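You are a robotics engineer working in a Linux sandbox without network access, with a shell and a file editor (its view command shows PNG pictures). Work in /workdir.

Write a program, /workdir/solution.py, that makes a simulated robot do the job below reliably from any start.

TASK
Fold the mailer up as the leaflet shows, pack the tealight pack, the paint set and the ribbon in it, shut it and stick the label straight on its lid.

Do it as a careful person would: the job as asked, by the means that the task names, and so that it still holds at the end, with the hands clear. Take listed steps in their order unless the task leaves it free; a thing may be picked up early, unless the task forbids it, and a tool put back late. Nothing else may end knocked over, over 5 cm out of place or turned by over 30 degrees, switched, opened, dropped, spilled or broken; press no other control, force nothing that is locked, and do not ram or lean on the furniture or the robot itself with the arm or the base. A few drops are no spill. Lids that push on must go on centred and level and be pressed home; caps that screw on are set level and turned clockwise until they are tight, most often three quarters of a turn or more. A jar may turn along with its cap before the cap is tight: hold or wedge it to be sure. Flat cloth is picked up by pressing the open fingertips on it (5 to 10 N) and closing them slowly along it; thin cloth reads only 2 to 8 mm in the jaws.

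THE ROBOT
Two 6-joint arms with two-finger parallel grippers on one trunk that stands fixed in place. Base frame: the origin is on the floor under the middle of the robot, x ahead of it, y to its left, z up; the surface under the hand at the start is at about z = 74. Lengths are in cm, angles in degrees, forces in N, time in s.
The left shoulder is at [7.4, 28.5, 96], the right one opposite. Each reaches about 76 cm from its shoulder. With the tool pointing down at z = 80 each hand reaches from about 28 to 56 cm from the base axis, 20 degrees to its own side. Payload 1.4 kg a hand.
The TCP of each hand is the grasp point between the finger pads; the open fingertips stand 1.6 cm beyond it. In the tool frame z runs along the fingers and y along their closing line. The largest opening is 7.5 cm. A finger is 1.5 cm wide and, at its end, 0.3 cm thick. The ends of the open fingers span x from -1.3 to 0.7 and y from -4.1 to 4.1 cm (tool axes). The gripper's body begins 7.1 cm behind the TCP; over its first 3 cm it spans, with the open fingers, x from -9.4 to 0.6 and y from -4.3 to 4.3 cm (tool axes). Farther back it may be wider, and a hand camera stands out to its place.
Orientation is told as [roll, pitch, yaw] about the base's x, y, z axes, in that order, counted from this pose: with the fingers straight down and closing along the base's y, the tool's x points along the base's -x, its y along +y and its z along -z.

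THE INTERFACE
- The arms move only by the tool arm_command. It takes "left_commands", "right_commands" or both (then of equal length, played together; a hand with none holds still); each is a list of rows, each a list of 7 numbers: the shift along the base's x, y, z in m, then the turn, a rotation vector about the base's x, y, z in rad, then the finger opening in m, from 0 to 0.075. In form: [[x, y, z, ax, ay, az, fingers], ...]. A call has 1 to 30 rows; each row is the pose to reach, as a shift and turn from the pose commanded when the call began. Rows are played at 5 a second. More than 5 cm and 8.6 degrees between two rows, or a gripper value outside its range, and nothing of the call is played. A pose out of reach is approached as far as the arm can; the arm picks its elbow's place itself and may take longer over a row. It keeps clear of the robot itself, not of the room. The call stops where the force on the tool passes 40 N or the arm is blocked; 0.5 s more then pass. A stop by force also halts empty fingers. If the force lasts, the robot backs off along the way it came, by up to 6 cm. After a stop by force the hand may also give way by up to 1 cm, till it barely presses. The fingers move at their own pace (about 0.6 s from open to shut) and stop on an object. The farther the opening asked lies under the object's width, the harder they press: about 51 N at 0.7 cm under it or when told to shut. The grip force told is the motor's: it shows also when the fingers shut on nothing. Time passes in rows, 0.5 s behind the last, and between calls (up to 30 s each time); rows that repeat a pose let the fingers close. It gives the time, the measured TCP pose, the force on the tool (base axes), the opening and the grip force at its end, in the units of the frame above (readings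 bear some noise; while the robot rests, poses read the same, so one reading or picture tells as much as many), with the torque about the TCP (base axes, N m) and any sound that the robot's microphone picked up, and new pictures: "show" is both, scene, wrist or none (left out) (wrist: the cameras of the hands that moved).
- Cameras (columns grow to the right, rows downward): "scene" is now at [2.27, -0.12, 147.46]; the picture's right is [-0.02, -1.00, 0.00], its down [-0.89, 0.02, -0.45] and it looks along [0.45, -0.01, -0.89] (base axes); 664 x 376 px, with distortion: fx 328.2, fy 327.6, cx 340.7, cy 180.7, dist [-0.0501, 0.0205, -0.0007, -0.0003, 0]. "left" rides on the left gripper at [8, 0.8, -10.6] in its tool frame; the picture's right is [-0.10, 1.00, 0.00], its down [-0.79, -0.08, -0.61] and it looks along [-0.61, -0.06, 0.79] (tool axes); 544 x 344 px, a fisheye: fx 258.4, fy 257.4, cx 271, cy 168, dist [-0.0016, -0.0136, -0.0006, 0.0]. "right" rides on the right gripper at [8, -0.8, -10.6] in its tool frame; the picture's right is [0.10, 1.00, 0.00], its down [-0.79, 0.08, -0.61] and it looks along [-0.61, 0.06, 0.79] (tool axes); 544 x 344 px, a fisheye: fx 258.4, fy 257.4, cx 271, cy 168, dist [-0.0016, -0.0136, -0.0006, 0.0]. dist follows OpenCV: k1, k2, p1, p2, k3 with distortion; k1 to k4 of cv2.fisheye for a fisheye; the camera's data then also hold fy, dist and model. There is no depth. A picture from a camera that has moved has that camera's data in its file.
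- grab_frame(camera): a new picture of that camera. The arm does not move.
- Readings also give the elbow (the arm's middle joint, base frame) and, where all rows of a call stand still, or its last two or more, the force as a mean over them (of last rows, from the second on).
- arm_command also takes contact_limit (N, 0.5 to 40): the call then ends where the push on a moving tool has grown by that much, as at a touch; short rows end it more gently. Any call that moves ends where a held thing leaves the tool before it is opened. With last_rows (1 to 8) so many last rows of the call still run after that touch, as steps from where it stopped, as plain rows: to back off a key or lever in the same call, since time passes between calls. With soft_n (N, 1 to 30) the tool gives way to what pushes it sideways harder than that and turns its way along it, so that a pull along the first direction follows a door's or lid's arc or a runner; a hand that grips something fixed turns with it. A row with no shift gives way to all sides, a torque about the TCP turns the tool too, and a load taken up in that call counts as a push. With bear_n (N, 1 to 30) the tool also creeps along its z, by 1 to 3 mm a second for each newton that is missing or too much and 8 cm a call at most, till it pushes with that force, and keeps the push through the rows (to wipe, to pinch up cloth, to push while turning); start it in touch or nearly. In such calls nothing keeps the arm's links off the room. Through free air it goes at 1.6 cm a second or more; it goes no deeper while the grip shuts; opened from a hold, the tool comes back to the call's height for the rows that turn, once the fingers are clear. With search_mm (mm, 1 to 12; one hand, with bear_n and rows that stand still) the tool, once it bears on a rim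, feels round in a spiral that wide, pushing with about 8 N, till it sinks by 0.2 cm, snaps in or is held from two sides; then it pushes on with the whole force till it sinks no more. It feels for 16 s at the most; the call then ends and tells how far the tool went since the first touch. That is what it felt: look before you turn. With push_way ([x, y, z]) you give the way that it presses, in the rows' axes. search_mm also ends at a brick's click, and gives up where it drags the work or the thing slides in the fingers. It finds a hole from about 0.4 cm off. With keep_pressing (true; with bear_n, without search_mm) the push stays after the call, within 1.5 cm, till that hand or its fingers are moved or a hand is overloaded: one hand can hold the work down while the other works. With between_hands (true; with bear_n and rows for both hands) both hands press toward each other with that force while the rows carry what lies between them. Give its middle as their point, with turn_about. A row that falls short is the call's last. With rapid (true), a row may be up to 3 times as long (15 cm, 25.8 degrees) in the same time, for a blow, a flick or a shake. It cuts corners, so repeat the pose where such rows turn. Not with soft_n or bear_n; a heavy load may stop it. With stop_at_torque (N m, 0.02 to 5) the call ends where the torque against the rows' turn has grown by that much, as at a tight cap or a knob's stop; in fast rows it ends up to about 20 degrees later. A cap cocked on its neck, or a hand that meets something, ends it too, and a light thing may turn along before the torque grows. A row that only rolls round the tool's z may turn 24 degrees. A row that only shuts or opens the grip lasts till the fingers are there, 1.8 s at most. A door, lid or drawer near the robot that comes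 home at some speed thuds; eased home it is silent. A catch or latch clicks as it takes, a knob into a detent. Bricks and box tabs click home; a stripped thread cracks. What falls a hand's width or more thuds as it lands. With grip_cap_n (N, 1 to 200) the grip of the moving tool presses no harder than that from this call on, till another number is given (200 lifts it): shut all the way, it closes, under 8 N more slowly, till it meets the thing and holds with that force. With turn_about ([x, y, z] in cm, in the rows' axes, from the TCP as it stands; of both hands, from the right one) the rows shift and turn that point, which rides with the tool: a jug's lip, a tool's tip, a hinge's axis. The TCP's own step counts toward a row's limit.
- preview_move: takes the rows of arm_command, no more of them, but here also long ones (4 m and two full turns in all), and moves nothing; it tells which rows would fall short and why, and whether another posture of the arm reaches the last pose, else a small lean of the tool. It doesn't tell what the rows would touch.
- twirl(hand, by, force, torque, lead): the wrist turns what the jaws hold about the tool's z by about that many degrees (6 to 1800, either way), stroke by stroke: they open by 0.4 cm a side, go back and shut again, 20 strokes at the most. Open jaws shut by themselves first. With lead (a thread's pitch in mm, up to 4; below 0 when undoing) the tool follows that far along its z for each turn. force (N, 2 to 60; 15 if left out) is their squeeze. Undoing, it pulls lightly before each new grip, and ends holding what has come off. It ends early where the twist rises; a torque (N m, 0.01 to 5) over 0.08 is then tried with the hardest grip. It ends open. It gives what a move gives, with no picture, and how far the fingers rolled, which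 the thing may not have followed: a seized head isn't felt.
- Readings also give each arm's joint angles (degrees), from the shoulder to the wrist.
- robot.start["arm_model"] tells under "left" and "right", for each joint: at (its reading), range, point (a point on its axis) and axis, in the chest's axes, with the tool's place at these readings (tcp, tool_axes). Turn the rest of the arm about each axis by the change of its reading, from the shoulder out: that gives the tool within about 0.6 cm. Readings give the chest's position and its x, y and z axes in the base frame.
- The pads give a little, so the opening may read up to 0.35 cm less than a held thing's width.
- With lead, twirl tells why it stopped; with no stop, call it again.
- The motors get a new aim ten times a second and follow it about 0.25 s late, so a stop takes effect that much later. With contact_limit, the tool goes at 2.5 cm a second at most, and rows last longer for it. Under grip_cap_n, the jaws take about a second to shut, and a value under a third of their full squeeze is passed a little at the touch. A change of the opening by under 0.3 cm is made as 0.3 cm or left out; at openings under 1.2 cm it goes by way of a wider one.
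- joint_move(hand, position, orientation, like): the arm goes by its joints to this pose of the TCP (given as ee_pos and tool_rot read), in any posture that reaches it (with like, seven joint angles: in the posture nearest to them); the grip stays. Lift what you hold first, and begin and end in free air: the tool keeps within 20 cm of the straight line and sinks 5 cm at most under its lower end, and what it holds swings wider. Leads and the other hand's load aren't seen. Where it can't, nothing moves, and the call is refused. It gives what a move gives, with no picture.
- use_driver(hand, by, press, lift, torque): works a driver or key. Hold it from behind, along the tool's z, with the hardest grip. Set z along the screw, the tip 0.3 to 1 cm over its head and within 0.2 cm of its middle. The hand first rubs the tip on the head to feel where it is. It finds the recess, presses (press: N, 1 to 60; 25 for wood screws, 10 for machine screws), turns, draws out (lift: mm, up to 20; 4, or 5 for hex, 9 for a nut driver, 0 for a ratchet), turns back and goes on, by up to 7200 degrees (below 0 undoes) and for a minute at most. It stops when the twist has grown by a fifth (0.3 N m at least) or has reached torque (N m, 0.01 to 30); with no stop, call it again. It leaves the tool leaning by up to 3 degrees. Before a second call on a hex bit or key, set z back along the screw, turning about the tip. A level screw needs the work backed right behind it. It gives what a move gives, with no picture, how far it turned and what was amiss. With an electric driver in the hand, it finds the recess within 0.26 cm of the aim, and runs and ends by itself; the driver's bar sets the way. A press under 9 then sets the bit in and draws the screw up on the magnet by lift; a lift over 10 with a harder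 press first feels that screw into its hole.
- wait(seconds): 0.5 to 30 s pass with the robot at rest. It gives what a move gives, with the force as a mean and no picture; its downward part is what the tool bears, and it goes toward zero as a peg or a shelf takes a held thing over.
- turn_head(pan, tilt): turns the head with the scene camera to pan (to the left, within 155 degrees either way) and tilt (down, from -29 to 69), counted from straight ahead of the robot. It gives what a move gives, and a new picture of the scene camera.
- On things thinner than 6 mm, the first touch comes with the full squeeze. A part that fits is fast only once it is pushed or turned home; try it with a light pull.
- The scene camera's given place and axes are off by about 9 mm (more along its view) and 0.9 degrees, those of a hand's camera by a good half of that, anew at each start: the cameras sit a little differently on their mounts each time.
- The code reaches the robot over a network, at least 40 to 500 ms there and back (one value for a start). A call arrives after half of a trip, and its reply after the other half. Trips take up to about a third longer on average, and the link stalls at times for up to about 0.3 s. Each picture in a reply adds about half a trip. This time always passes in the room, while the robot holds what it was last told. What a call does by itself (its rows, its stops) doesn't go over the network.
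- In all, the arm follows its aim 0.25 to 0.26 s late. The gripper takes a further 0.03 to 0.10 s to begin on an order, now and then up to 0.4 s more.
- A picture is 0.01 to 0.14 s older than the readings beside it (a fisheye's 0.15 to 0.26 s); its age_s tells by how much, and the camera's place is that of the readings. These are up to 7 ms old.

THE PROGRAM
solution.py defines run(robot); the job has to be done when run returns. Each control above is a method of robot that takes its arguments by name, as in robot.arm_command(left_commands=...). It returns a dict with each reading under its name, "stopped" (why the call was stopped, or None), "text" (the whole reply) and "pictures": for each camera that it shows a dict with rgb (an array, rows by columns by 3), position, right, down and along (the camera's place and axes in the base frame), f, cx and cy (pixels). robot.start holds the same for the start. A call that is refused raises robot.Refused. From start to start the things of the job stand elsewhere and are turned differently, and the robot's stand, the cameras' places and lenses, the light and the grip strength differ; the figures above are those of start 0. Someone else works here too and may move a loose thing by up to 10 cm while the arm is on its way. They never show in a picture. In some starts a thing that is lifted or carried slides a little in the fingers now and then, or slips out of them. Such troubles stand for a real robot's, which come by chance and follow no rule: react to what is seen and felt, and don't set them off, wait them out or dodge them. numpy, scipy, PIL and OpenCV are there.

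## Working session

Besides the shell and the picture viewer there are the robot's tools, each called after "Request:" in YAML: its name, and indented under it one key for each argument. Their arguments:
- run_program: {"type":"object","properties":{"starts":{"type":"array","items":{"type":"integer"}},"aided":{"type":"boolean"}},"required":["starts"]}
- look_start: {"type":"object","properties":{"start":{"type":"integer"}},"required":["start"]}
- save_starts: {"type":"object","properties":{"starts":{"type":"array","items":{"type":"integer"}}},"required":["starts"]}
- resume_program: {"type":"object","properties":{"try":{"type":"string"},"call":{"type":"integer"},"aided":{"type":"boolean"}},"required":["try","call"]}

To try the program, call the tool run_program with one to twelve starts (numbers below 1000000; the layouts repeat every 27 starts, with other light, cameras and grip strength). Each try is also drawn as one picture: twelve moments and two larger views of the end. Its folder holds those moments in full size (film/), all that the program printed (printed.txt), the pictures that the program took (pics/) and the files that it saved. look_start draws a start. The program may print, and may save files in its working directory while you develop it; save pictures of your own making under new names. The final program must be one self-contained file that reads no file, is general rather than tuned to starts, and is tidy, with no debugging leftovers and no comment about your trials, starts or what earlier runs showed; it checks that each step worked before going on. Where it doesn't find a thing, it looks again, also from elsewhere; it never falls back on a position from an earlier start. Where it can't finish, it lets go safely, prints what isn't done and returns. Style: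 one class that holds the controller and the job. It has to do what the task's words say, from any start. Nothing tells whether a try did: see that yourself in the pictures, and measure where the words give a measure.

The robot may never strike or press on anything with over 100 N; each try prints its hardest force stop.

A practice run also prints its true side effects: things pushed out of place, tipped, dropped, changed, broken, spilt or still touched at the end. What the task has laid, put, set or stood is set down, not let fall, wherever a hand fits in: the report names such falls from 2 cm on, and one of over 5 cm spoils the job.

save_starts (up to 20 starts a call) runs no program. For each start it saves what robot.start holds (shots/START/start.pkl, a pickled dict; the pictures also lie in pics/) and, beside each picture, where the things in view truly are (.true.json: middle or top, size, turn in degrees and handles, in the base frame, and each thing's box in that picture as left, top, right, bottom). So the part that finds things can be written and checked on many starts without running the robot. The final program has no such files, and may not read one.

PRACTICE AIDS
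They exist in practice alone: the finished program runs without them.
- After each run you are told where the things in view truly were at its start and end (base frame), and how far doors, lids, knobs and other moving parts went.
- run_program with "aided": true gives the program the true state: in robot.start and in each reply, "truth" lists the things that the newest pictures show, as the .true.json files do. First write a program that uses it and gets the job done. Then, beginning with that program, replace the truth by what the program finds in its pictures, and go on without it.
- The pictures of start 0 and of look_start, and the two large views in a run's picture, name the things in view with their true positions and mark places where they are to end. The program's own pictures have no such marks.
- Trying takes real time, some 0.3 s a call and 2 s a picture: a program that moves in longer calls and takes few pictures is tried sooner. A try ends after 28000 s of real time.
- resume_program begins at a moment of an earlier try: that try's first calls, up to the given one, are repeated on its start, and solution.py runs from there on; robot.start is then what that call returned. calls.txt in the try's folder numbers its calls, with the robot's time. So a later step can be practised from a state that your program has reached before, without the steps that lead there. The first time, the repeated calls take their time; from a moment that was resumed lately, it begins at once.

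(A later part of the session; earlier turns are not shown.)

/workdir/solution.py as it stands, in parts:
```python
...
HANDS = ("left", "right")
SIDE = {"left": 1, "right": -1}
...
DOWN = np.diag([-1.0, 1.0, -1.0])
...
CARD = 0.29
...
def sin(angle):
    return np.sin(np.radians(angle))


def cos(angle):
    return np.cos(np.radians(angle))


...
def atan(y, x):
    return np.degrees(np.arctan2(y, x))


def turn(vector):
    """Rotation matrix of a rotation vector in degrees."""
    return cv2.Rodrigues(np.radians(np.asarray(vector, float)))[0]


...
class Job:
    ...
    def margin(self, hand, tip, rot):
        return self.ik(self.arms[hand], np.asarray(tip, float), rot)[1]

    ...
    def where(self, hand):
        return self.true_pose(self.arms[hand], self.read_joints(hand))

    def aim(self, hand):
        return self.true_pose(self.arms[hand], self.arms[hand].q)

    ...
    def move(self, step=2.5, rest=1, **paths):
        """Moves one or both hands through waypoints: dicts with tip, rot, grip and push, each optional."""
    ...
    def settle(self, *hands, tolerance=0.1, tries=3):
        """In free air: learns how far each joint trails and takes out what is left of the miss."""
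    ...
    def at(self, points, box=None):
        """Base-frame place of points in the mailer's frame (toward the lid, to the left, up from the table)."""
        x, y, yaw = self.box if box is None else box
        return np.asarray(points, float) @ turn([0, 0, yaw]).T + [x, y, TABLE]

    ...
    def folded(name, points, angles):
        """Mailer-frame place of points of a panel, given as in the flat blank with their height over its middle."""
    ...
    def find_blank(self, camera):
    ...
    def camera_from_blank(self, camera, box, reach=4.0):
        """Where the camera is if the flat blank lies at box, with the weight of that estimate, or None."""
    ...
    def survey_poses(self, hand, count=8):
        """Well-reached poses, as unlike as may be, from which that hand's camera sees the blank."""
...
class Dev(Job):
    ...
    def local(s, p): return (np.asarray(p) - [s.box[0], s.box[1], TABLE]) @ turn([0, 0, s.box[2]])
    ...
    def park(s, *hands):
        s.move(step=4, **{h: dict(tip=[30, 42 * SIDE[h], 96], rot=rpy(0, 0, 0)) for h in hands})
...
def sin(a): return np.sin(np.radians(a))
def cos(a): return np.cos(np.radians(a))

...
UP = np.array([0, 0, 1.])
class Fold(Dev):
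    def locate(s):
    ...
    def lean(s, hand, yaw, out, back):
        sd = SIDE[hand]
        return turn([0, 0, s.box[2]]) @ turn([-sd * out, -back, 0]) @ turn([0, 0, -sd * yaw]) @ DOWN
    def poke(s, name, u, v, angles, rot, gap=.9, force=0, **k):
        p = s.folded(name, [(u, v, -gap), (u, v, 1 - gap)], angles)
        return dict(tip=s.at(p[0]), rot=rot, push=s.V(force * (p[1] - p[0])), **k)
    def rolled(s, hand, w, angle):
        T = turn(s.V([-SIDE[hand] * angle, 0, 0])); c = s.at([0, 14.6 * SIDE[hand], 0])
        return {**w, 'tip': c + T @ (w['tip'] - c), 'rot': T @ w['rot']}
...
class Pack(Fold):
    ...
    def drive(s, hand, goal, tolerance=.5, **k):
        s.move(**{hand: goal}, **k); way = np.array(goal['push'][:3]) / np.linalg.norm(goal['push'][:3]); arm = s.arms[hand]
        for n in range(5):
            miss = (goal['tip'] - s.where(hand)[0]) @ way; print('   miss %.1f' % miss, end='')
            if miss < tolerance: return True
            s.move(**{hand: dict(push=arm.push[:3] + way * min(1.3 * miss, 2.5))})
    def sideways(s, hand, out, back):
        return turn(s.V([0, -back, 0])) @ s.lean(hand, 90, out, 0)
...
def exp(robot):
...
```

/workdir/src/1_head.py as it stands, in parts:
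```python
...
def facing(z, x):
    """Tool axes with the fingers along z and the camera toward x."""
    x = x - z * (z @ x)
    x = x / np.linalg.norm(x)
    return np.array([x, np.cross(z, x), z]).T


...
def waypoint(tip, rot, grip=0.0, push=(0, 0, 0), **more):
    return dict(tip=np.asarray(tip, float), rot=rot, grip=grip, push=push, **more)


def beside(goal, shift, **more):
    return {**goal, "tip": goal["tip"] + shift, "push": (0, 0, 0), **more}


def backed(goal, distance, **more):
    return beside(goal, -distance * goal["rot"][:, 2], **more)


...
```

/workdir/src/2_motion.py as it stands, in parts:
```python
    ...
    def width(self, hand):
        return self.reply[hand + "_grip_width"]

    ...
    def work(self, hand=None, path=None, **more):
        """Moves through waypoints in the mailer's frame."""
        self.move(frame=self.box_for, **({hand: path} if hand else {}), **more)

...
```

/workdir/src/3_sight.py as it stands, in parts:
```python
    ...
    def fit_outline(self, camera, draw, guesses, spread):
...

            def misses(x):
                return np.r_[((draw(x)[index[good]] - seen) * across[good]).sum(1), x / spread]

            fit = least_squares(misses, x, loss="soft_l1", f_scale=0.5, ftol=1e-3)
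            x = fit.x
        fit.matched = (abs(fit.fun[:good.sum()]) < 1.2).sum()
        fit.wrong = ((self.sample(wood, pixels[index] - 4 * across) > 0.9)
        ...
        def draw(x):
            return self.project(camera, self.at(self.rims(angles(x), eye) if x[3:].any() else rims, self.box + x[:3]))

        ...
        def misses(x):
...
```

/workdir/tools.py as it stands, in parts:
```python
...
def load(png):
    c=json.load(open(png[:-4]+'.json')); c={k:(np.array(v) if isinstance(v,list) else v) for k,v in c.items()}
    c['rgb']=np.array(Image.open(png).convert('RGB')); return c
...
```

```bash
cd /workdir; cat > src/4_fold.py <<'EOF'
    # ---------------------------------------------------------------- placing the blank, raising the front wall

    def slide_blank(self):
        """Presses the open fingers on the blank and slides it to where there is room to fold it."""
        goal = self.choose_place("right")
        for _ in range(5):
            if (abs(goal - self.box) < [0.8, 1.0, 3.0]).all():
                return
            hand = "right" if self.box[1] + goal[1] < -6 else "left"
            arm = self.arms[hand]
            rot = lean(hand, 90, 30, 0)
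            touch = waypoint(CARD * UP - 0.65 * rot[:, 0], rot, 7.5)
            self.approach(hand, beside(touch, 8 * UP, free=True))
            self.work(hand, [beside(touch, UP), {**touch, "push": -7 * UP, "step": 1}])
            shift = self.local(self.at([0, 0, 0], goal))
            arm.held_box = goal
            self.work(hand, [{**touch, "push": 2 * shift / np.linalg.norm(shift) - 7 * UP, "step": 1.5},
                             {**touch, "push": -7 * UP}], rest=2)
            self.work(hand, [beside(touch, UP), beside(touch, 8 * UP)])
            arm.held_box, self.box = None, goal
            self.locate()
            self.stand_by(hand)
        raise RuntimeError("the blank didn't slide to its place")

    def stand_by(self, *hands):
        self.work(step=4, **{hand: waypoint([-3, 28 * SIDE[hand], 17], lean(hand, 45, 25, 15), free=True)
                             for hand in hands})

    def approach(self, hand, path, *loose):
        """Brings a hand near the mailer, and follows it if it has been moved meanwhile."""
        for _ in range(3):
            self.work(hand, path, step=3.5, rest=2)
            if self.locate(*loose) < 1.5:
                return

    @staticmethod
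    def front_axes(hand, angle):
        """The ways up the front wall, into the mailer and along the crease away from that hand."""
        return np.array([[-cos(angle), 0, sin(angle)], [sin(angle), 0, cos(angle)], [0, -SIDE[hand], 0]])

    def straddle(self, hand, angle, press=0, lift=0, span=6.8, **more):
        """One finger stands on the base just behind the front crease, the other at the front wall's edge."""
        up, into, along = self.front_axes(hand, angle)
        rot, heel = facing(along * sin(25) - into * cos(25), -along), [-5.05, 0, CARD] - 4 * along
        tip, force = heel + up * span / 2 - 0.65 * rot[:, 0], [3 if lift else 0, 0, -press]
        return waypoint(tip, rot, push=np.r_[force, np.cross(heel - tip, force) + [0, lift, 0]], **more)

    def pinch(self, hand, angle, press=0, lift=0, height=3.25, station=6, **more):
        """The fingers have the front wall between them, press its crease on the table and bend it with lift."""
        up, _, along = self.front_axes(hand, angle)
        force = -press * UP
        return waypoint([-5.62, 0, CARD / 2] - station * along + height * up,
                        facing(along * sin(30) - up * cos(30), -along),
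                        push=np.r_[force, np.cross(-height * up, force) + [0, lift, 0]], **more)

    def lift_front_edge(self, hand):
        flat = self.straddle(hand, -3, span=7.2, grip=7.4)
        self.approach(hand, beside(flat, 7 * UP, free=True), "front")
        self.work(hand, beside(flat, 1.5 * UP))
        self.settle(hand)
        self.work(hand, [{**flat, "step": 1}, self.straddle(hand, -3, 20, span=7.2, grip=7.4)])
        self.work(hand, dict(grip=0), rest=6, grip_cap_n=8)
        self.work(hand, [self.straddle(hand, a, 20, min(28, 10 + 2 * a), rows=3) for a in range(3, 40, 6)], rest=10)
        lifted = self.width(hand) > 5
        self.work(hand, self.straddle(hand, 39, 10, grip=7.5), rest=4, grip_cap_n=200)
        self.work(hand, [self.straddle(hand, 39, grip=7.5), beside(self.straddle(hand, 39, grip=7.5), 5 * UP)])
        self.angles["front"] = 25 if lifted else 8
        self.locate("front")
        return lifted

    def bend_front(self, hand):
        def pinch(*args, **more):
            return self.pinch(hand, *args, **{"station": 4, "height": 3.5, **more})

        under = -0.4 * self.front_axes(hand, 45)[1]
        self.work(hand, [pinch(70, height=10, grip=5), beside(pinch(45, height=8, grip=5), under),
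                         beside(pinch(45, grip=5), under, step=1)])
        self.work(hand, pinch(45, 4, 20, rows=5), rest=5)
        pinched = self.width(hand) > 0.12
        if pinched:
            self.work(hand, [pinch(a, 6, 30) for a in range(50, 121, 5)], rest=3)
            self.work(hand, [pinch(a, 2) for a in range(110, 60, -8)])
            self.angles["front"] = 62
        self.work(hand, pinch(62, grip=3.5), rest=3)
        self.work(hand, pinch(62, height=11, grip=3.5))
        return pinched

    def hold_front(self, station=6):
        """The left hand takes the front wall and holds it upright, pressed on the table."""
        for _ in range(3):
            self.approach("left", self.pinch("left", self.angles["front"], height=13, station=station, grip=3,
                                             free=True))
            angle = self.angles["front"]
            self.work("left", self.pinch("left", angle, height=7.3, station=station, grip=3))
            self.settle("left")
            self.work("left", [self.pinch("left", angle, station=station, grip=3, step=1.5), dict(grip=0, rows=2)],
                      rest=3)
            if 0.12 < self.width("left") < 0.7:
                self.arms["left"].held_box, self.angles["front"] = self.box, 90
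                self.work("left", [self.pinch("left", a, 10, 18 if angle < 80 else 0, station=station)
                                   for a in np.linspace(angle, 90, 3)])
                return
            self.release_front(angle, station)
        raise RuntimeError("the front wall can't be held")

    def release_front(self, angle=90, station=6):
        self.work("left", [self.pinch("left", angle, station=station), dict(grip=3)], rest=2)
        self.work("left", self.pinch("left", angle, height=13, station=station, grip=3))
        self.arms["left"].held_box = None

    def fold_front(self):
        hand = "right" if self.box[1] > 3 else "left"
        self.stand_by(OTHER[hand])
        if not any(self.lift_front_edge(hand) and self.bend_front(hand) for _ in range(4)):
            raise RuntimeError("the front wall's edge can't be lifted")
        if hand == "right":
            self.stand_by(hand)
        self.locate("front")
        self.hold_front()

    # ---------------------------------------------------------------- back wall, ears and side walls

    def under_lid(self, angle, effort=1):
        """The right fingertips push the lid, and with it the back wall, from behind."""
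        radius, v, out, back, gap = (np.interp(angle, [35, 60, 90, 120], keys) for keys in (
            [9.3, 9.3, 9.3, 8], [7, 7, 6.5, 6], [70, 70, 66, 55], [12, 5, 0, 0], [1.3, 1, 0.8, 0.5]))
        return self.poke("lid", 5.62 + radius, -v, {"back": angle}, lean("right", 0, out, back), gap,
                         effort * (0.24 * angle + 4.2) / radius)

    def behind_back(self, angle, force):
        out, gap = (np.interp(angle, [90, 120, 150, 165], keys) for keys in ([58, 50, 35, 25], [0.8, 0.5, 0.3, 0.2]))
        return self.poke("back", 10.92, -5, {"back": angle}, lean("right", 0, out, 0), gap, force)

    def fold_back(self):
        """Tips the blank to get under the lid, and bends the back wall so far over that it stays upright."""
        def hold(*args):
            return self.pinch("left", *args)

        self.locate()
        under = self.under_lid(35, 0)
        self.work(left=[rolled(hold(80, 0, 8), roll, 14.6) for roll in (8, 16, 24)], right=backed(under, 12, free=True))
        self.work("right", under)
        self.work(left=[rolled(hold(83, 0, 18), 16, 14.6), rolled(hold(87, 0, 18), 8, 14.6), hold(90, 12, 30)],
                  right=[under, under, self.under_lid(40)])
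        self.work(left=hold(90, 12, 35), right=[self.under_lid(angle) for angle in (55, 70, 85, 100)])
        self.work(left=[hold(80, 10, 18), hold(65, 8, 5), hold(58, 8, 5), hold(55, 8, 5)],
                  right=[self.under_lid(110), *(self.behind_back(angle, angle / 20) for angle in (120, 130, 140))])
        for angle, force in ((150, 12), (158, 16), (163, 20), (168, 24), (170, 27)):
            self.work("right", self.behind_back(angle, force), rest=3)
            if self.local(self.where("right"))[2] < 2.45:
                break
        self.work("right", {}, rest=12)
        self.work(right=[*(self.behind_back(angle, (angle - 80) / 15) for angle in (150, 135, 120, 105)),
                         self.under_lid(85, 0), self.under_lid(65, 0), backed(self.under_lid(65), 10)],
                  left=[hold(55, 10, 5), hold(58, 10, 5), hold(65, 10, 10), hold(75, 10, 14), hold(90, 10, 18)])
        self.angles.update(back=92, left_back_ear=-30, right_back_ear=-30)
        self.locate("back")

    def fold_front_ear(self, hand):
        ear = hand + "_front_ear"

        def push(angle, force=0):
            return self.poke(ear, -8.62, 12.95 * SIDE[hand], {"front": 90, ear: angle}, lean(hand, 90, 25, 0),
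                             np.interp(angle, [90, 150], [0.9, 0.5]), force)

        self.approach(hand, backed(push(-25), 9, free=True))
        self.work(hand, [push(-25), *(push(angle, 1 + angle / 70) for angle in [*range(0, 166, 15), 170])], rest=4)
        self.work(hand, [*map(push, (150, 130, 110, 90, 70)), backed(push(70), 9)])
        self.angles[ear] = 90

    def fold_back_ear(self, hand):
        """Swings the ear forward from behind, then takes a new hold to push it round to the inside."""
        ear, v = hand + "_back_ear", 13.25 * SIDE[hand]

        def swing(angle, force=0):
            yaw, out, back, u, gap = (np.interp(angle, [-25, 5, 50, 90], keys) for keys in (
                [0, -10, -15, -15], [55, 52, 52, 56], [0, 0, 3, 8], [6.7, 6.8, 7.4, 8], [1.2, 1.1, 1, 0.9]))
            return self.poke(ear, u, v, {"back": 89, ear: angle}, lean(hand, yaw, out, back), gap, force)

        def push(angle, force=0):
            out, back, u, wall, gap = (np.interp(angle, [20, 60, 90, 120, 150], keys) for keys in (
                [30, 28, 25, 22, 20], [28, 25, 22, 22, 22], [9, 9, 8.8, 8.4, 7.8], [88, 88, 86, 82, 79],
                [1.5, 1.7, 1.6, 1, 0.5]))
            return self.poke(ear, u, v, {"back": wall, ear: angle}, lean(hand, 100, out, back), gap, force)

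        behind = {**swing(-25), "tip": np.array([10.8, 13 * SIDE[hand], 1.5])}
        self.approach(hand, beside(behind, [-5, 10 * SIDE[hand], 9], free=True), "back")
        self.work(hand, [backed(behind, 8), behind, *(swing(a, 0.5 + a / 70) for a in (-20, 5, 25, 45, 65, 85))], rest=2)
        self.work(hand, [swing(60), swing(30), backed(swing(25), 9), backed(push(20), 9), push(20)])
        self.work(hand, [push(angle, 1 + angle / 70) for angle in (40, 60, 75, 90, 105, 120, 135, 150)], rest=8)
        self.work(hand, [*map(push, (130, 110, 90, 70)), backed(push(70), 8)])
        self.angles[ear] = 90
        if hand == "right":
            self.work(hand, [backed(self.under_lid(55), 14), self.under_lid(55, 0),
                             *map(self.under_lid, (70, 85, 95))], rest=2)
            self.work(hand, [self.under_lid(80, 0), self.under_lid(65, 0), backed(self.under_lid(65), 10)])
            self.angles["left_back_ear"] = -20
        self.locate("back")

    @staticmethod
    def wall_grip(hand, height=2.2, press=0, **more):
        """The fingers reach down on both sides of that hand's finished side wall."""
        return waypoint([0, 9.47 * SIDE[hand], height], lean(hand, 0, 0, 22), push=-press * UP, **more)

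    def roll_side(self, hand):
        """Tips the mailer to get under the side flap, rolls it over the ears and presses its tabs home."""
        side, holder = SIDE[hand], OTHER[hand]

        def roll(outer, inner, out, grip, gap, force, radius=4.3):
            angles = {hand + "_outer": outer, hand + "_top": inner / 2, hand + "_inner": inner / 2}
            return self.poke(hand + "_inner", -0.5, side * (16.83 + radius), angles, lean(hand, 0, out, 22), gap, force,
                             grip, side, step=1.2)

        if holder == "left":
            tip_up = [rolled(self.pinch(holder, 82, 0, 8), angle, 14.6) for angle in (8, 16)]
            set_down = [rolled(self.pinch(holder, 86, 0, 15), 8, 14.6), self.pinch(holder, 90, 12, 20)]
        else:
            tip_up = [rolled(self.wall_grip(holder, press=3), angle, -9.97) for angle in (7, 14)]
            set_down = [rolled(self.wall_grip(holder, press=5), 7, -9.97), self.wall_grip(holder, press=10)]
        under = roll(20, 12, 50, 0, 1, 0, 4)
        self.work(**{holder: tip_up, hand: [waypoint([-3, 30 * side, 16], under["rot"], free=True), backed(under, 7)]})
        self.work(hand, under)
        self.work(holder, set_down)
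        self.clicks = 0
        self.work(hand, [roll(*keys) for keys in (
            (45, 25, 45, 0, 0.8, 0.8), (70, 40, 35, 0, 0.6, 1.2), (88, 55, 25, 2, 0.4, 1.6), (90, 80, 20, 6, 0.3, 2),
            (90, 105, 15, 5.8, 0.3, 2), (90, 130, 10, 4.6, 0.3, 1))])
        self.work(hand, [self.wall_grip(hand, height, 3, grip=3.8) for height in (2.2, 1.2)], rest=2)
        self.work(hand, self.wall_grip(hand, 1.2, 2), rest=4)
        self.work(hand, self.wall_grip(hand, 1.2, grip=3), rest=2)
        top = waypoint([0, 9.3 * side, 7.5], lean(hand, 0, 0, 20))
        self.work(hand, [self.wall_grip(hand, 7.5, grip=3), top], rest=3)
        self.work(hand, [beside(top, -0.9 * UP, push=-14 * UP), {}, top], rest=1)
        self.angles.update({f"{hand}_{name}": 90 for name in ("outer", "top", "inner")})

    def fold_right_side(self):
        self.fold_back_ear("right")
        self.roll_side("right")

    def change_hands(self):
        """The right hand takes the finished wall and carries the mailer to where its left side has room."""
        self.locate("back")
        self.work("right", [self.wall_grip("right", 7.5, grip=3), self.wall_grip("right", grip=3)], rest=2)
        self.work("right", self.wall_grip("right"), rest=3)
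        self.arms["right"].held_box = self.box
        self.release_front()
        self.work("right", self.wall_grip("right", 2.8))
        self.box = self.arms["right"].held_box = self.choose_place("left")
        self.work("right", [self.wall_grip("right", 2.8, step=1.5), self.wall_grip("right", press=10)], rest=2)
        self.locate("back")

    def let_go_of_tray(self):
        self.work("right", [self.wall_grip("right"), dict(grip=3)], rest=2)
        self.work(**{hand: self.wall_grip(hand, 11, grip=3) for hand in HANDS})
        self.arms["right"].held_box = None
        self.stand_by(*HANDS)
        self.locate("back")

EOF
cat > src/5_rest.py <<'EOF'
    # ---------------------------------------------------------------- shutting the lid

    def lid_grip(self, angle, press=0, **more):
        """The right fingers have the upright lid's edge between them."""
        return waypoint(self.folded("lid", [16.5, -7.1, 0], {"back": 90, "lid": angle}), sideways("right", 60, angle),
                        push=-press * UP, **more)

    def fold_wing(self, hand):
        """Swings a wing round into the jaws and squeezes it flat on the lid, so that it stays at a right angle."""
        side, wing = SIDE[hand], hand + "_wing"

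        def push(angle, grip, force=0, radius=3.9):
            rot = turn([0, 0, side * np.interp(angle, [45, 150], [15, 0])]) @ sideways(hand, 62 - 4 * side, 5)
            return self.poke(wing, 17.3, side * (8.62 + radius), {"back": 90, "lid": 5, wing: angle}, rot,
                             np.interp(angle, [0, 90, 150, 180], [0.9, 0.6, 0.4, 0.15]), force, grip, side)

        self.work(hand, [beside(push(-40, 2), [0, 6 * side, 0], free=True), push(-40, 2)])
        for angle, grip in ((25, 3), (50, 5), (75, 6.5), (100, 6.3), (125, 4.8)):
            self.drive(hand, push(angle, grip, 3 + angle / 125))
        self.work(hand, push(180, 0, 0, 2.4), rest=3)
        self.work(hand, [push(125, 4.4), push(100, 6), push(60, 6.5), beside(push(60, 6.5), [0, 3 * side, 0])])
        self.angles[wing] = 92

    def tuck_grip(self, lid, tuck, back, radius, grip=None, out=50, push=(0, 0, 0)):
        """One left finger lies on the tuck flap; without a given opening, the other lies on the lid's outside."""
        angles, rot = {"back": 90, "lid": lid, "tuck": tuck}, sideways("left", out, back)
        if grip is None:
            normal = np.array([cos(lid), 0, sin(lid)])
            span = self.folded("lid", [15, 0, 0], angles) - self.folded("tuck", [22.95 + radius, 0, -0.3], angles)
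            grip = (0.2 + span @ normal) / (rot[:, 1] @ normal)
        return {**self.poke("tuck", 22.95 + radius, 0, angles, rot, 0.3, 0, grip, 1), "push": np.array(push, float)}

    def fold_tuck(self):
        """Bends the tuck flap over while the right hand holds the lid."""
        behind = self.tuck_grip(6, -35, 0, 4.2, 4)
        self.work("left", [beside(behind, [0, 13, 0]), behind])
        for tuck, back, radius, grip, push in ((20, 25, 3.4, 4, (-4.5, 0, 0)), (45, 35, 3.8, 4, (-4.5, 0, -3)),
                                               (70, 20, 3.9, 5, (-2.5, 0, -5)), (88, 5, 3.7, 5.6, (-1, 0, -4.5))):
            self.drive("left", self.with_lid(self.tuck_grip(6, tuck, back, radius, grip, push=push)),
                       right=dict(push=[-push[0] / 2, 0, -6]))
        self.work("left", [self.with_lid(self.tuck_grip(6, tuck, back, 3.7, push=-press * UP))
                           for tuck, back, press in ((110, -5, 5), (125, -8, 4))], rest=3)
        loose = self.tuck_grip(6, 55, 0, 3.8, 5.5)
        self.work("left", [self.tuck_grip(6, 115, -5, 3.8), self.tuck_grip(6, 90, 0, 3.8, 5.5), loose,
                           beside(loose, [0, 12, 0])])
        self.angles["tuck"] = 68

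    def with_lid(self, goal):
        """The waypoint moved as far as the lid has pushed the right hand aside."""
        return {**goal, "tip": goal["tip"] + (self.local(self.where("right"))
                                              - self.local(self.aim("right")["tip"])) * [1, 1, 0]}

    def fold_lid_flaps(self):
        self.locate("back")
        self.approach("right", beside(self.lid_grip(0, grip=7), [0, -11, 0], free=True), "back")
        self.work("right", [self.lid_grip(0, grip=7), self.lid_grip(3, grip=5), self.lid_grip(5)], rest=3)
        self.work("right", self.lid_grip(5, 6))
        self.fold_wing("left")
        self.fold_tuck()
        self.hold_front(station=2)
        self.work("right", self.lid_grip(5, grip=5), rest=2)
        self.work("right", beside(self.lid_grip(5, grip=5), [0, -9, 0]))
        self.fold_wing("right")
        self.release_front(station=2)
        self.stand_by(*HANDS)

    def shut_lid(self):
        """Keeps the tuck flap bent under while the lid swings down behind the front wall, then presses it home."""
        def swing(lid, tuck):
            back, out = lid - np.interp(lid, [6, 45], [16, 30]), np.interp(lid, [6, 45], [50, 35])
            push = -np.interp(lid, [20, 74], [1.8, 0.3]), 0, -2.4
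            return self.tuck_grip(lid, tuck, back, 3.3, out=out, push=push)

        def press(lid, back, grip, force):
            return self.poke("lid", 19.93, 0, {"back": 90, "lid": lid}, sideways("left", 35, back), 0.2, force, grip, -1)

        over = self.tuck_grip(6, 50, 0, 3.8, 6.5)
        self.approach("left", beside(over, [0, 13, 0], free=True), "back")
        self.work("left", [over, self.tuck_grip(6, 85, -5, 3.4, push=-UP), self.tuck_grip(6, 112, -8, 3.4, push=-UP)],
                  rest=2)
        for lid, tuck in ((25, 114), (45, 120), (55, 125), (64, 125), (73, 125)):
            self.drive("left", swing(lid, tuck), 0.4)
        self.work("left", [{**press(*keys), "rows": 4} for keys in (
            (76, 35, 5, 3), (80, 15, 7.5, 4), (87, 5, 7.5, 6), (90, 5, 7.5, 8))], rest=4)
        self.work("left", [press(90, 5, 7.5, 0), backed(press(90, 5, 7.5, 0), 12)])
        self.stand_by("left")
        self.angles.update(lid=90, tuck=90)
        self.locate("lid")

    # ---------------------------------------------------------------- the job

    def steps(self):
        return [("find the mailer", self.survey), ("slide", self.slide_blank), ("front", self.fold_front),
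                ("rfe", lambda: self.fold_front_ear("right")), ("back", self.fold_back),
                ("rbe", lambda: self.fold_back_ear("right")), ("rside", lambda: self.roll_side("right")),
                ("change", self.change_hands), ("lfe", lambda: self.fold_front_ear("left")),
                ("lbe", lambda: self.fold_back_ear("left")), ("lside", lambda: self.roll_side("left")),
                ("letgo", self.let_go_of_tray), ("flaps", self.fold_lid_flaps), ("shut", self.shut_lid)]
EOF
cat > hook.py <<'EOF'


# ======================================================== development hook
import pickle, sys, time, traceback
np.set_printoptions(suppress=True, linewidth=170, precision=2)
SHORT = {'front wall':'F','back wall':'B','lid':'L','tuck flap':'T','left front ear':'lfe','right front ear':'rfe','left back ear':'lbe','right back ear':'rbe','left outer wall':'lo','right outer wall':'ro','left wall top':'lt','right wall top':'rt','left inner wall':'li','right inner wall':'ri','left lid wing':'lw','right lid wing':'rw'}
PIV = {'F': (-5.62, 0), 'B': (5.62, 0), 'lo': (0, 9.82), 'ro': (0, -9.82)}
def log(*a):
    with open('log.txt', 'a') as f: print(*a, file=f)
def truebox(truth):
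    T = {t['name']: t for t in truth}; m = T.get('mailer')
    if not m: return None
    A = {SHORT[n[7:]]: t for n, t in T.items() if n[7:] in SHORT}
    y = [atan(A[k]['axis'][1], A[k]['axis'][0]) + o for k, o in (('F', -90), ('B', 90), ('L', 90), ('lo', 0), ('ro', 180)) if k in A]
    return np.array([*m['centre'][:2], np.mean([(a + 180) % 360 - 180 for a in y]) if y else (m['yaw'] + 270) % 360 - 180])
class Counted:
    def __init__(s, robot, n=0): s._r = robot; s.n = n; s.start = robot.start; s.Refused = robot.Refused; s.truth = robot.start.get('truth') or []
    def __getattr__(s, name):
        f = getattr(s._r, name)
        def call(**k):
            o = f(**k); s.n += 1
            if o.get('truth'): s.truth = o['truth']
            return o
        return call
class Dev(Job):
    gauge = np.zeros(3); last = {}; known = {}
    def caller(s):
        f = sys._getframe(2)
        while f.f_code.co_name in ('move', 'work', 'play', 'drive', 'settle', 'tell', 'approach', 'look', 'locate', 'stand_by', 'park', '<genexpr>', '<lambda>'): f = f.f_back
        return f'{f.f_code.co_name}:{f.f_lineno}'
    def tell(s, hands=(), tag=''):
        T = {t['name']: t for t in s.robot.truth}; A = {SHORT[n[7:]]: round(t['now']) for n, t in T.items() if n[7:] in SHORT}
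        ch = {k: v for k, v in A.items() if abs(v - s.last.get(k, 0)) > 1.5}; s.last = {**s.last, **ch}; s.known = {**s.known, **A}
        b = truebox(s.robot.truth); box = ''
        if b is not None and s.box is not None:
            d = b - s.gauge - s.box; box = 'd[%.1f,%.1f,%.0f]' % tuple(d) + (' tilt%d' % T['mailer']['tilt'] if T['mailer']['tilt'] > 1 else '')
        H = ' '.join(f"{h[0].upper()}{(s.local(s.where(h)) if s.box is not None else s.where(h)).round(1).tolist()}F{np.array(s.reply[h + '_wrist_force']).round().astype(int).tolist()}g{s.width(h):.1f}".replace(' ', '') for h in hands)
        log(f"[{s.robot.n}] {s.caller()} {tag}", ' '.join(f'{k}={v}' for k, v in ch.items()), '|', box, H, *re.findall('heard:.*', s.reply['text']) if hands else '', s.reply['stopped'] or '')
    def play(s, rows, **k):
        try: super().play(rows, **k)
        finally: s.tell(list(rows))
    def look(s, name='scene'):
        c = super().look(name)
        pickle.dump(dict(camera=c, box=s.box, angles=s.angles, truth=s.robot.truth, gauge=s.gauge, known=s.known), open(f'snap_{s.robot.n:03d}_{s.caller().split(":")[0]}_{name}.pkl', 'wb'))
        return c
    def fit_mailer(s, camera, loose, reach):
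        f = super().fit_mailer(camera, loose, reach); b = truebox(s.robot.truth)
        if f: log('    fit', reach, 'moved', f.x[:3], 'err', f.box - (b - s.gauge) if b is not None else '', {k: round(f.angles[k]) for k in loose}, f.matched, f.wrong)
        else: log('    fit none')
        return f
    def calibrate(s, *a):
        ok = super().calibrate(*a); b = truebox(s.robot.truth)
        if ok and b is not None: s.gauge = b - s.box
        log('calibrated', ok, s.box, 'gauge', s.gauge); return ok
    def save(s, name):
        pickle.dump(dict(n=s.robot.n, job={k: v for k, v in s.__dict__.items() if k not in ('robot', 'reply')}), open('ck_' + name + '.pkl', 'wb'))
        log(f"== {name} call {s.robot.n} t={s.reply['time_s']:.0f} cpu={time.process_time():.0f}", s.box, ' '.join(f'{k}={v}' for k, v in s.known.items() if abs(v) > 2))
def run(robot):
    j = Dev(Counted(robot))
    try:
        if RESUME:
            st = pickle.load(open(RESUME[0], 'rb')); j.__dict__.update(st['job']); j.robot.n = st['n']
        steps = j.steps(); names = [n for n, _ in steps]
        for name, step in steps[names.index(RESUME[1]) if RESUME else 0:]:
            j.save(name.replace(' ', '_'))
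            if name == UNTIL: break
            step()
        else: j.save('end')
        extra(j)
    except Exception:
        log('FAILED', traceback.format_exc()[-900:])
        try: j.look()
        except Exception: pass
RESUME = None; UNTIL = None
def extra(j): pass
EOF
cat > mk.sh <<'EOF'
#!/bin/sh
cat src/*.py > job.py; cat job.py hook.py exp.py > solution.py; python3 -m py_compile solution.py
EOF
cat > exp.py <<'EOF'
UNTIL = 'slide'
def extra(j):
    j.look(); T = {t['name']: t for t in j.robot.truth}
    for name in THINGS:
        if name not in T: continue
        c = np.array(T[name]['centre']); d = c[:2] - [6, -30]; y = atan(d[1], d[0])
        for back in range(20, 60, 5):
            g = waypoint(c + [0, 0, 8] - 3 * np.r_[d, 0] / np.linalg.norm(d), turn([0, 0, y]) @ turn([0, -back, 0]) @ DOWN, 7.5, free=True)
            if j.margin('right', g) > 1: j.move(right=g, rest=2); j.look('right'); break
    j.park('right')
    if 'label' in T:
        c = np.array(T['label']['centre'])
        z = np.array([cos(-35), sin(-35), 0]); R = lambda dip: turn([0, dip, 0]) @ facing(z, np.array([sin(-35), -cos(-35), 0]))
        d = c[:2] - [6, 30]; y = atan(d[1], d[0])
        for g in (waypoint(c + [-3, 0, 6], turn([0, 0, y]) @ turn([0, -35, 0]) @ DOWN, 7.5, free=True), waypoint(c + [-8.3, 5, 5], R(30), 2.4, free=True), waypoint(c + [-5.3, 3.1, .3], R(18), 2.4)):
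            if j.margin('left', g) > 0: j.move(left=g, rest=2); j.look('left')
        j.move(left=waypoint(c + [-9, 5, 7], R(30), 2.4)); j.park('left')
EOF
./mk.sh; python3 - <<'EOF'
import pickle,time,glob
exec(open('/workdir/job.py').read())
st=pickle.load(open('/workdir/shots/5/start.pkl','rb'))
class R: start=st
j=Job(R)
cam,b,truth,h=pickle.load(open(glob.glob('/workdir/runs/020*/snap*above_scene.pkl')[0],'rb'))
t=time.time(); j.box=j.find_blank(cam); print(j.box,b,time.time()-t)
j.angles={'front':20}
for reach in (2,12):
    t=time.time(); f=j.fit_mailer(cam,('front',),reach); print(f.box,f.angles,f.matched,f.wrong,time.time()-t)
t=time.time(); print(j.camera_from_blank(cam)[0].position-cam.position,time.time()-t)
t=time.time(); j.survey_poses('left'); print(time.time()-t)
EOF
```

```text
[42.  -3.5  6. ] [42.09769617 -3.41832179  4.77825699] 0.14334774017333984
[42.09669246 -3.42359473  4.9258289 ] {'front': np.float64(23.44339572458337)} 252 1 0.06909370422363281
[42.09669246 -3.42359473  4.9258289 ] {'front': np.float64(23.44339572458337)} 252 1 1.4325892925262451
[0.00000000e+00 1.66533454e-15 0.00000000e+00] 0.12165355682373047
0.4134562015533447
```

```bash
cd /workdir; python3 - <<'EOF'
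p='src/3_sight.py'; s=open(p).read()
s=s.replace('''            def misses(x):
                return np.r_[((draw(x)[index[good]] - seen) * across[good]).sum(1), x / spread]

            fit = least_squares(misses, x, loss="soft_l1", f_scale=0.5, ftol=1e-3)
            x = fit.x
''','''            def misses(more):
                return np.r_[((draw(x + more)[index[good]] - seen) * across[good]).sum(1), (x + more) / spread]

            fit = least_squares(misses, np.zeros(len(x)), loss="soft_l1", f_scale=0.5, ftol=1e-3)
            x = fit.x = x + fit.x
''')
open(p,'w').write(s)
EOF
./mk.sh
```

```text
(no output)
```

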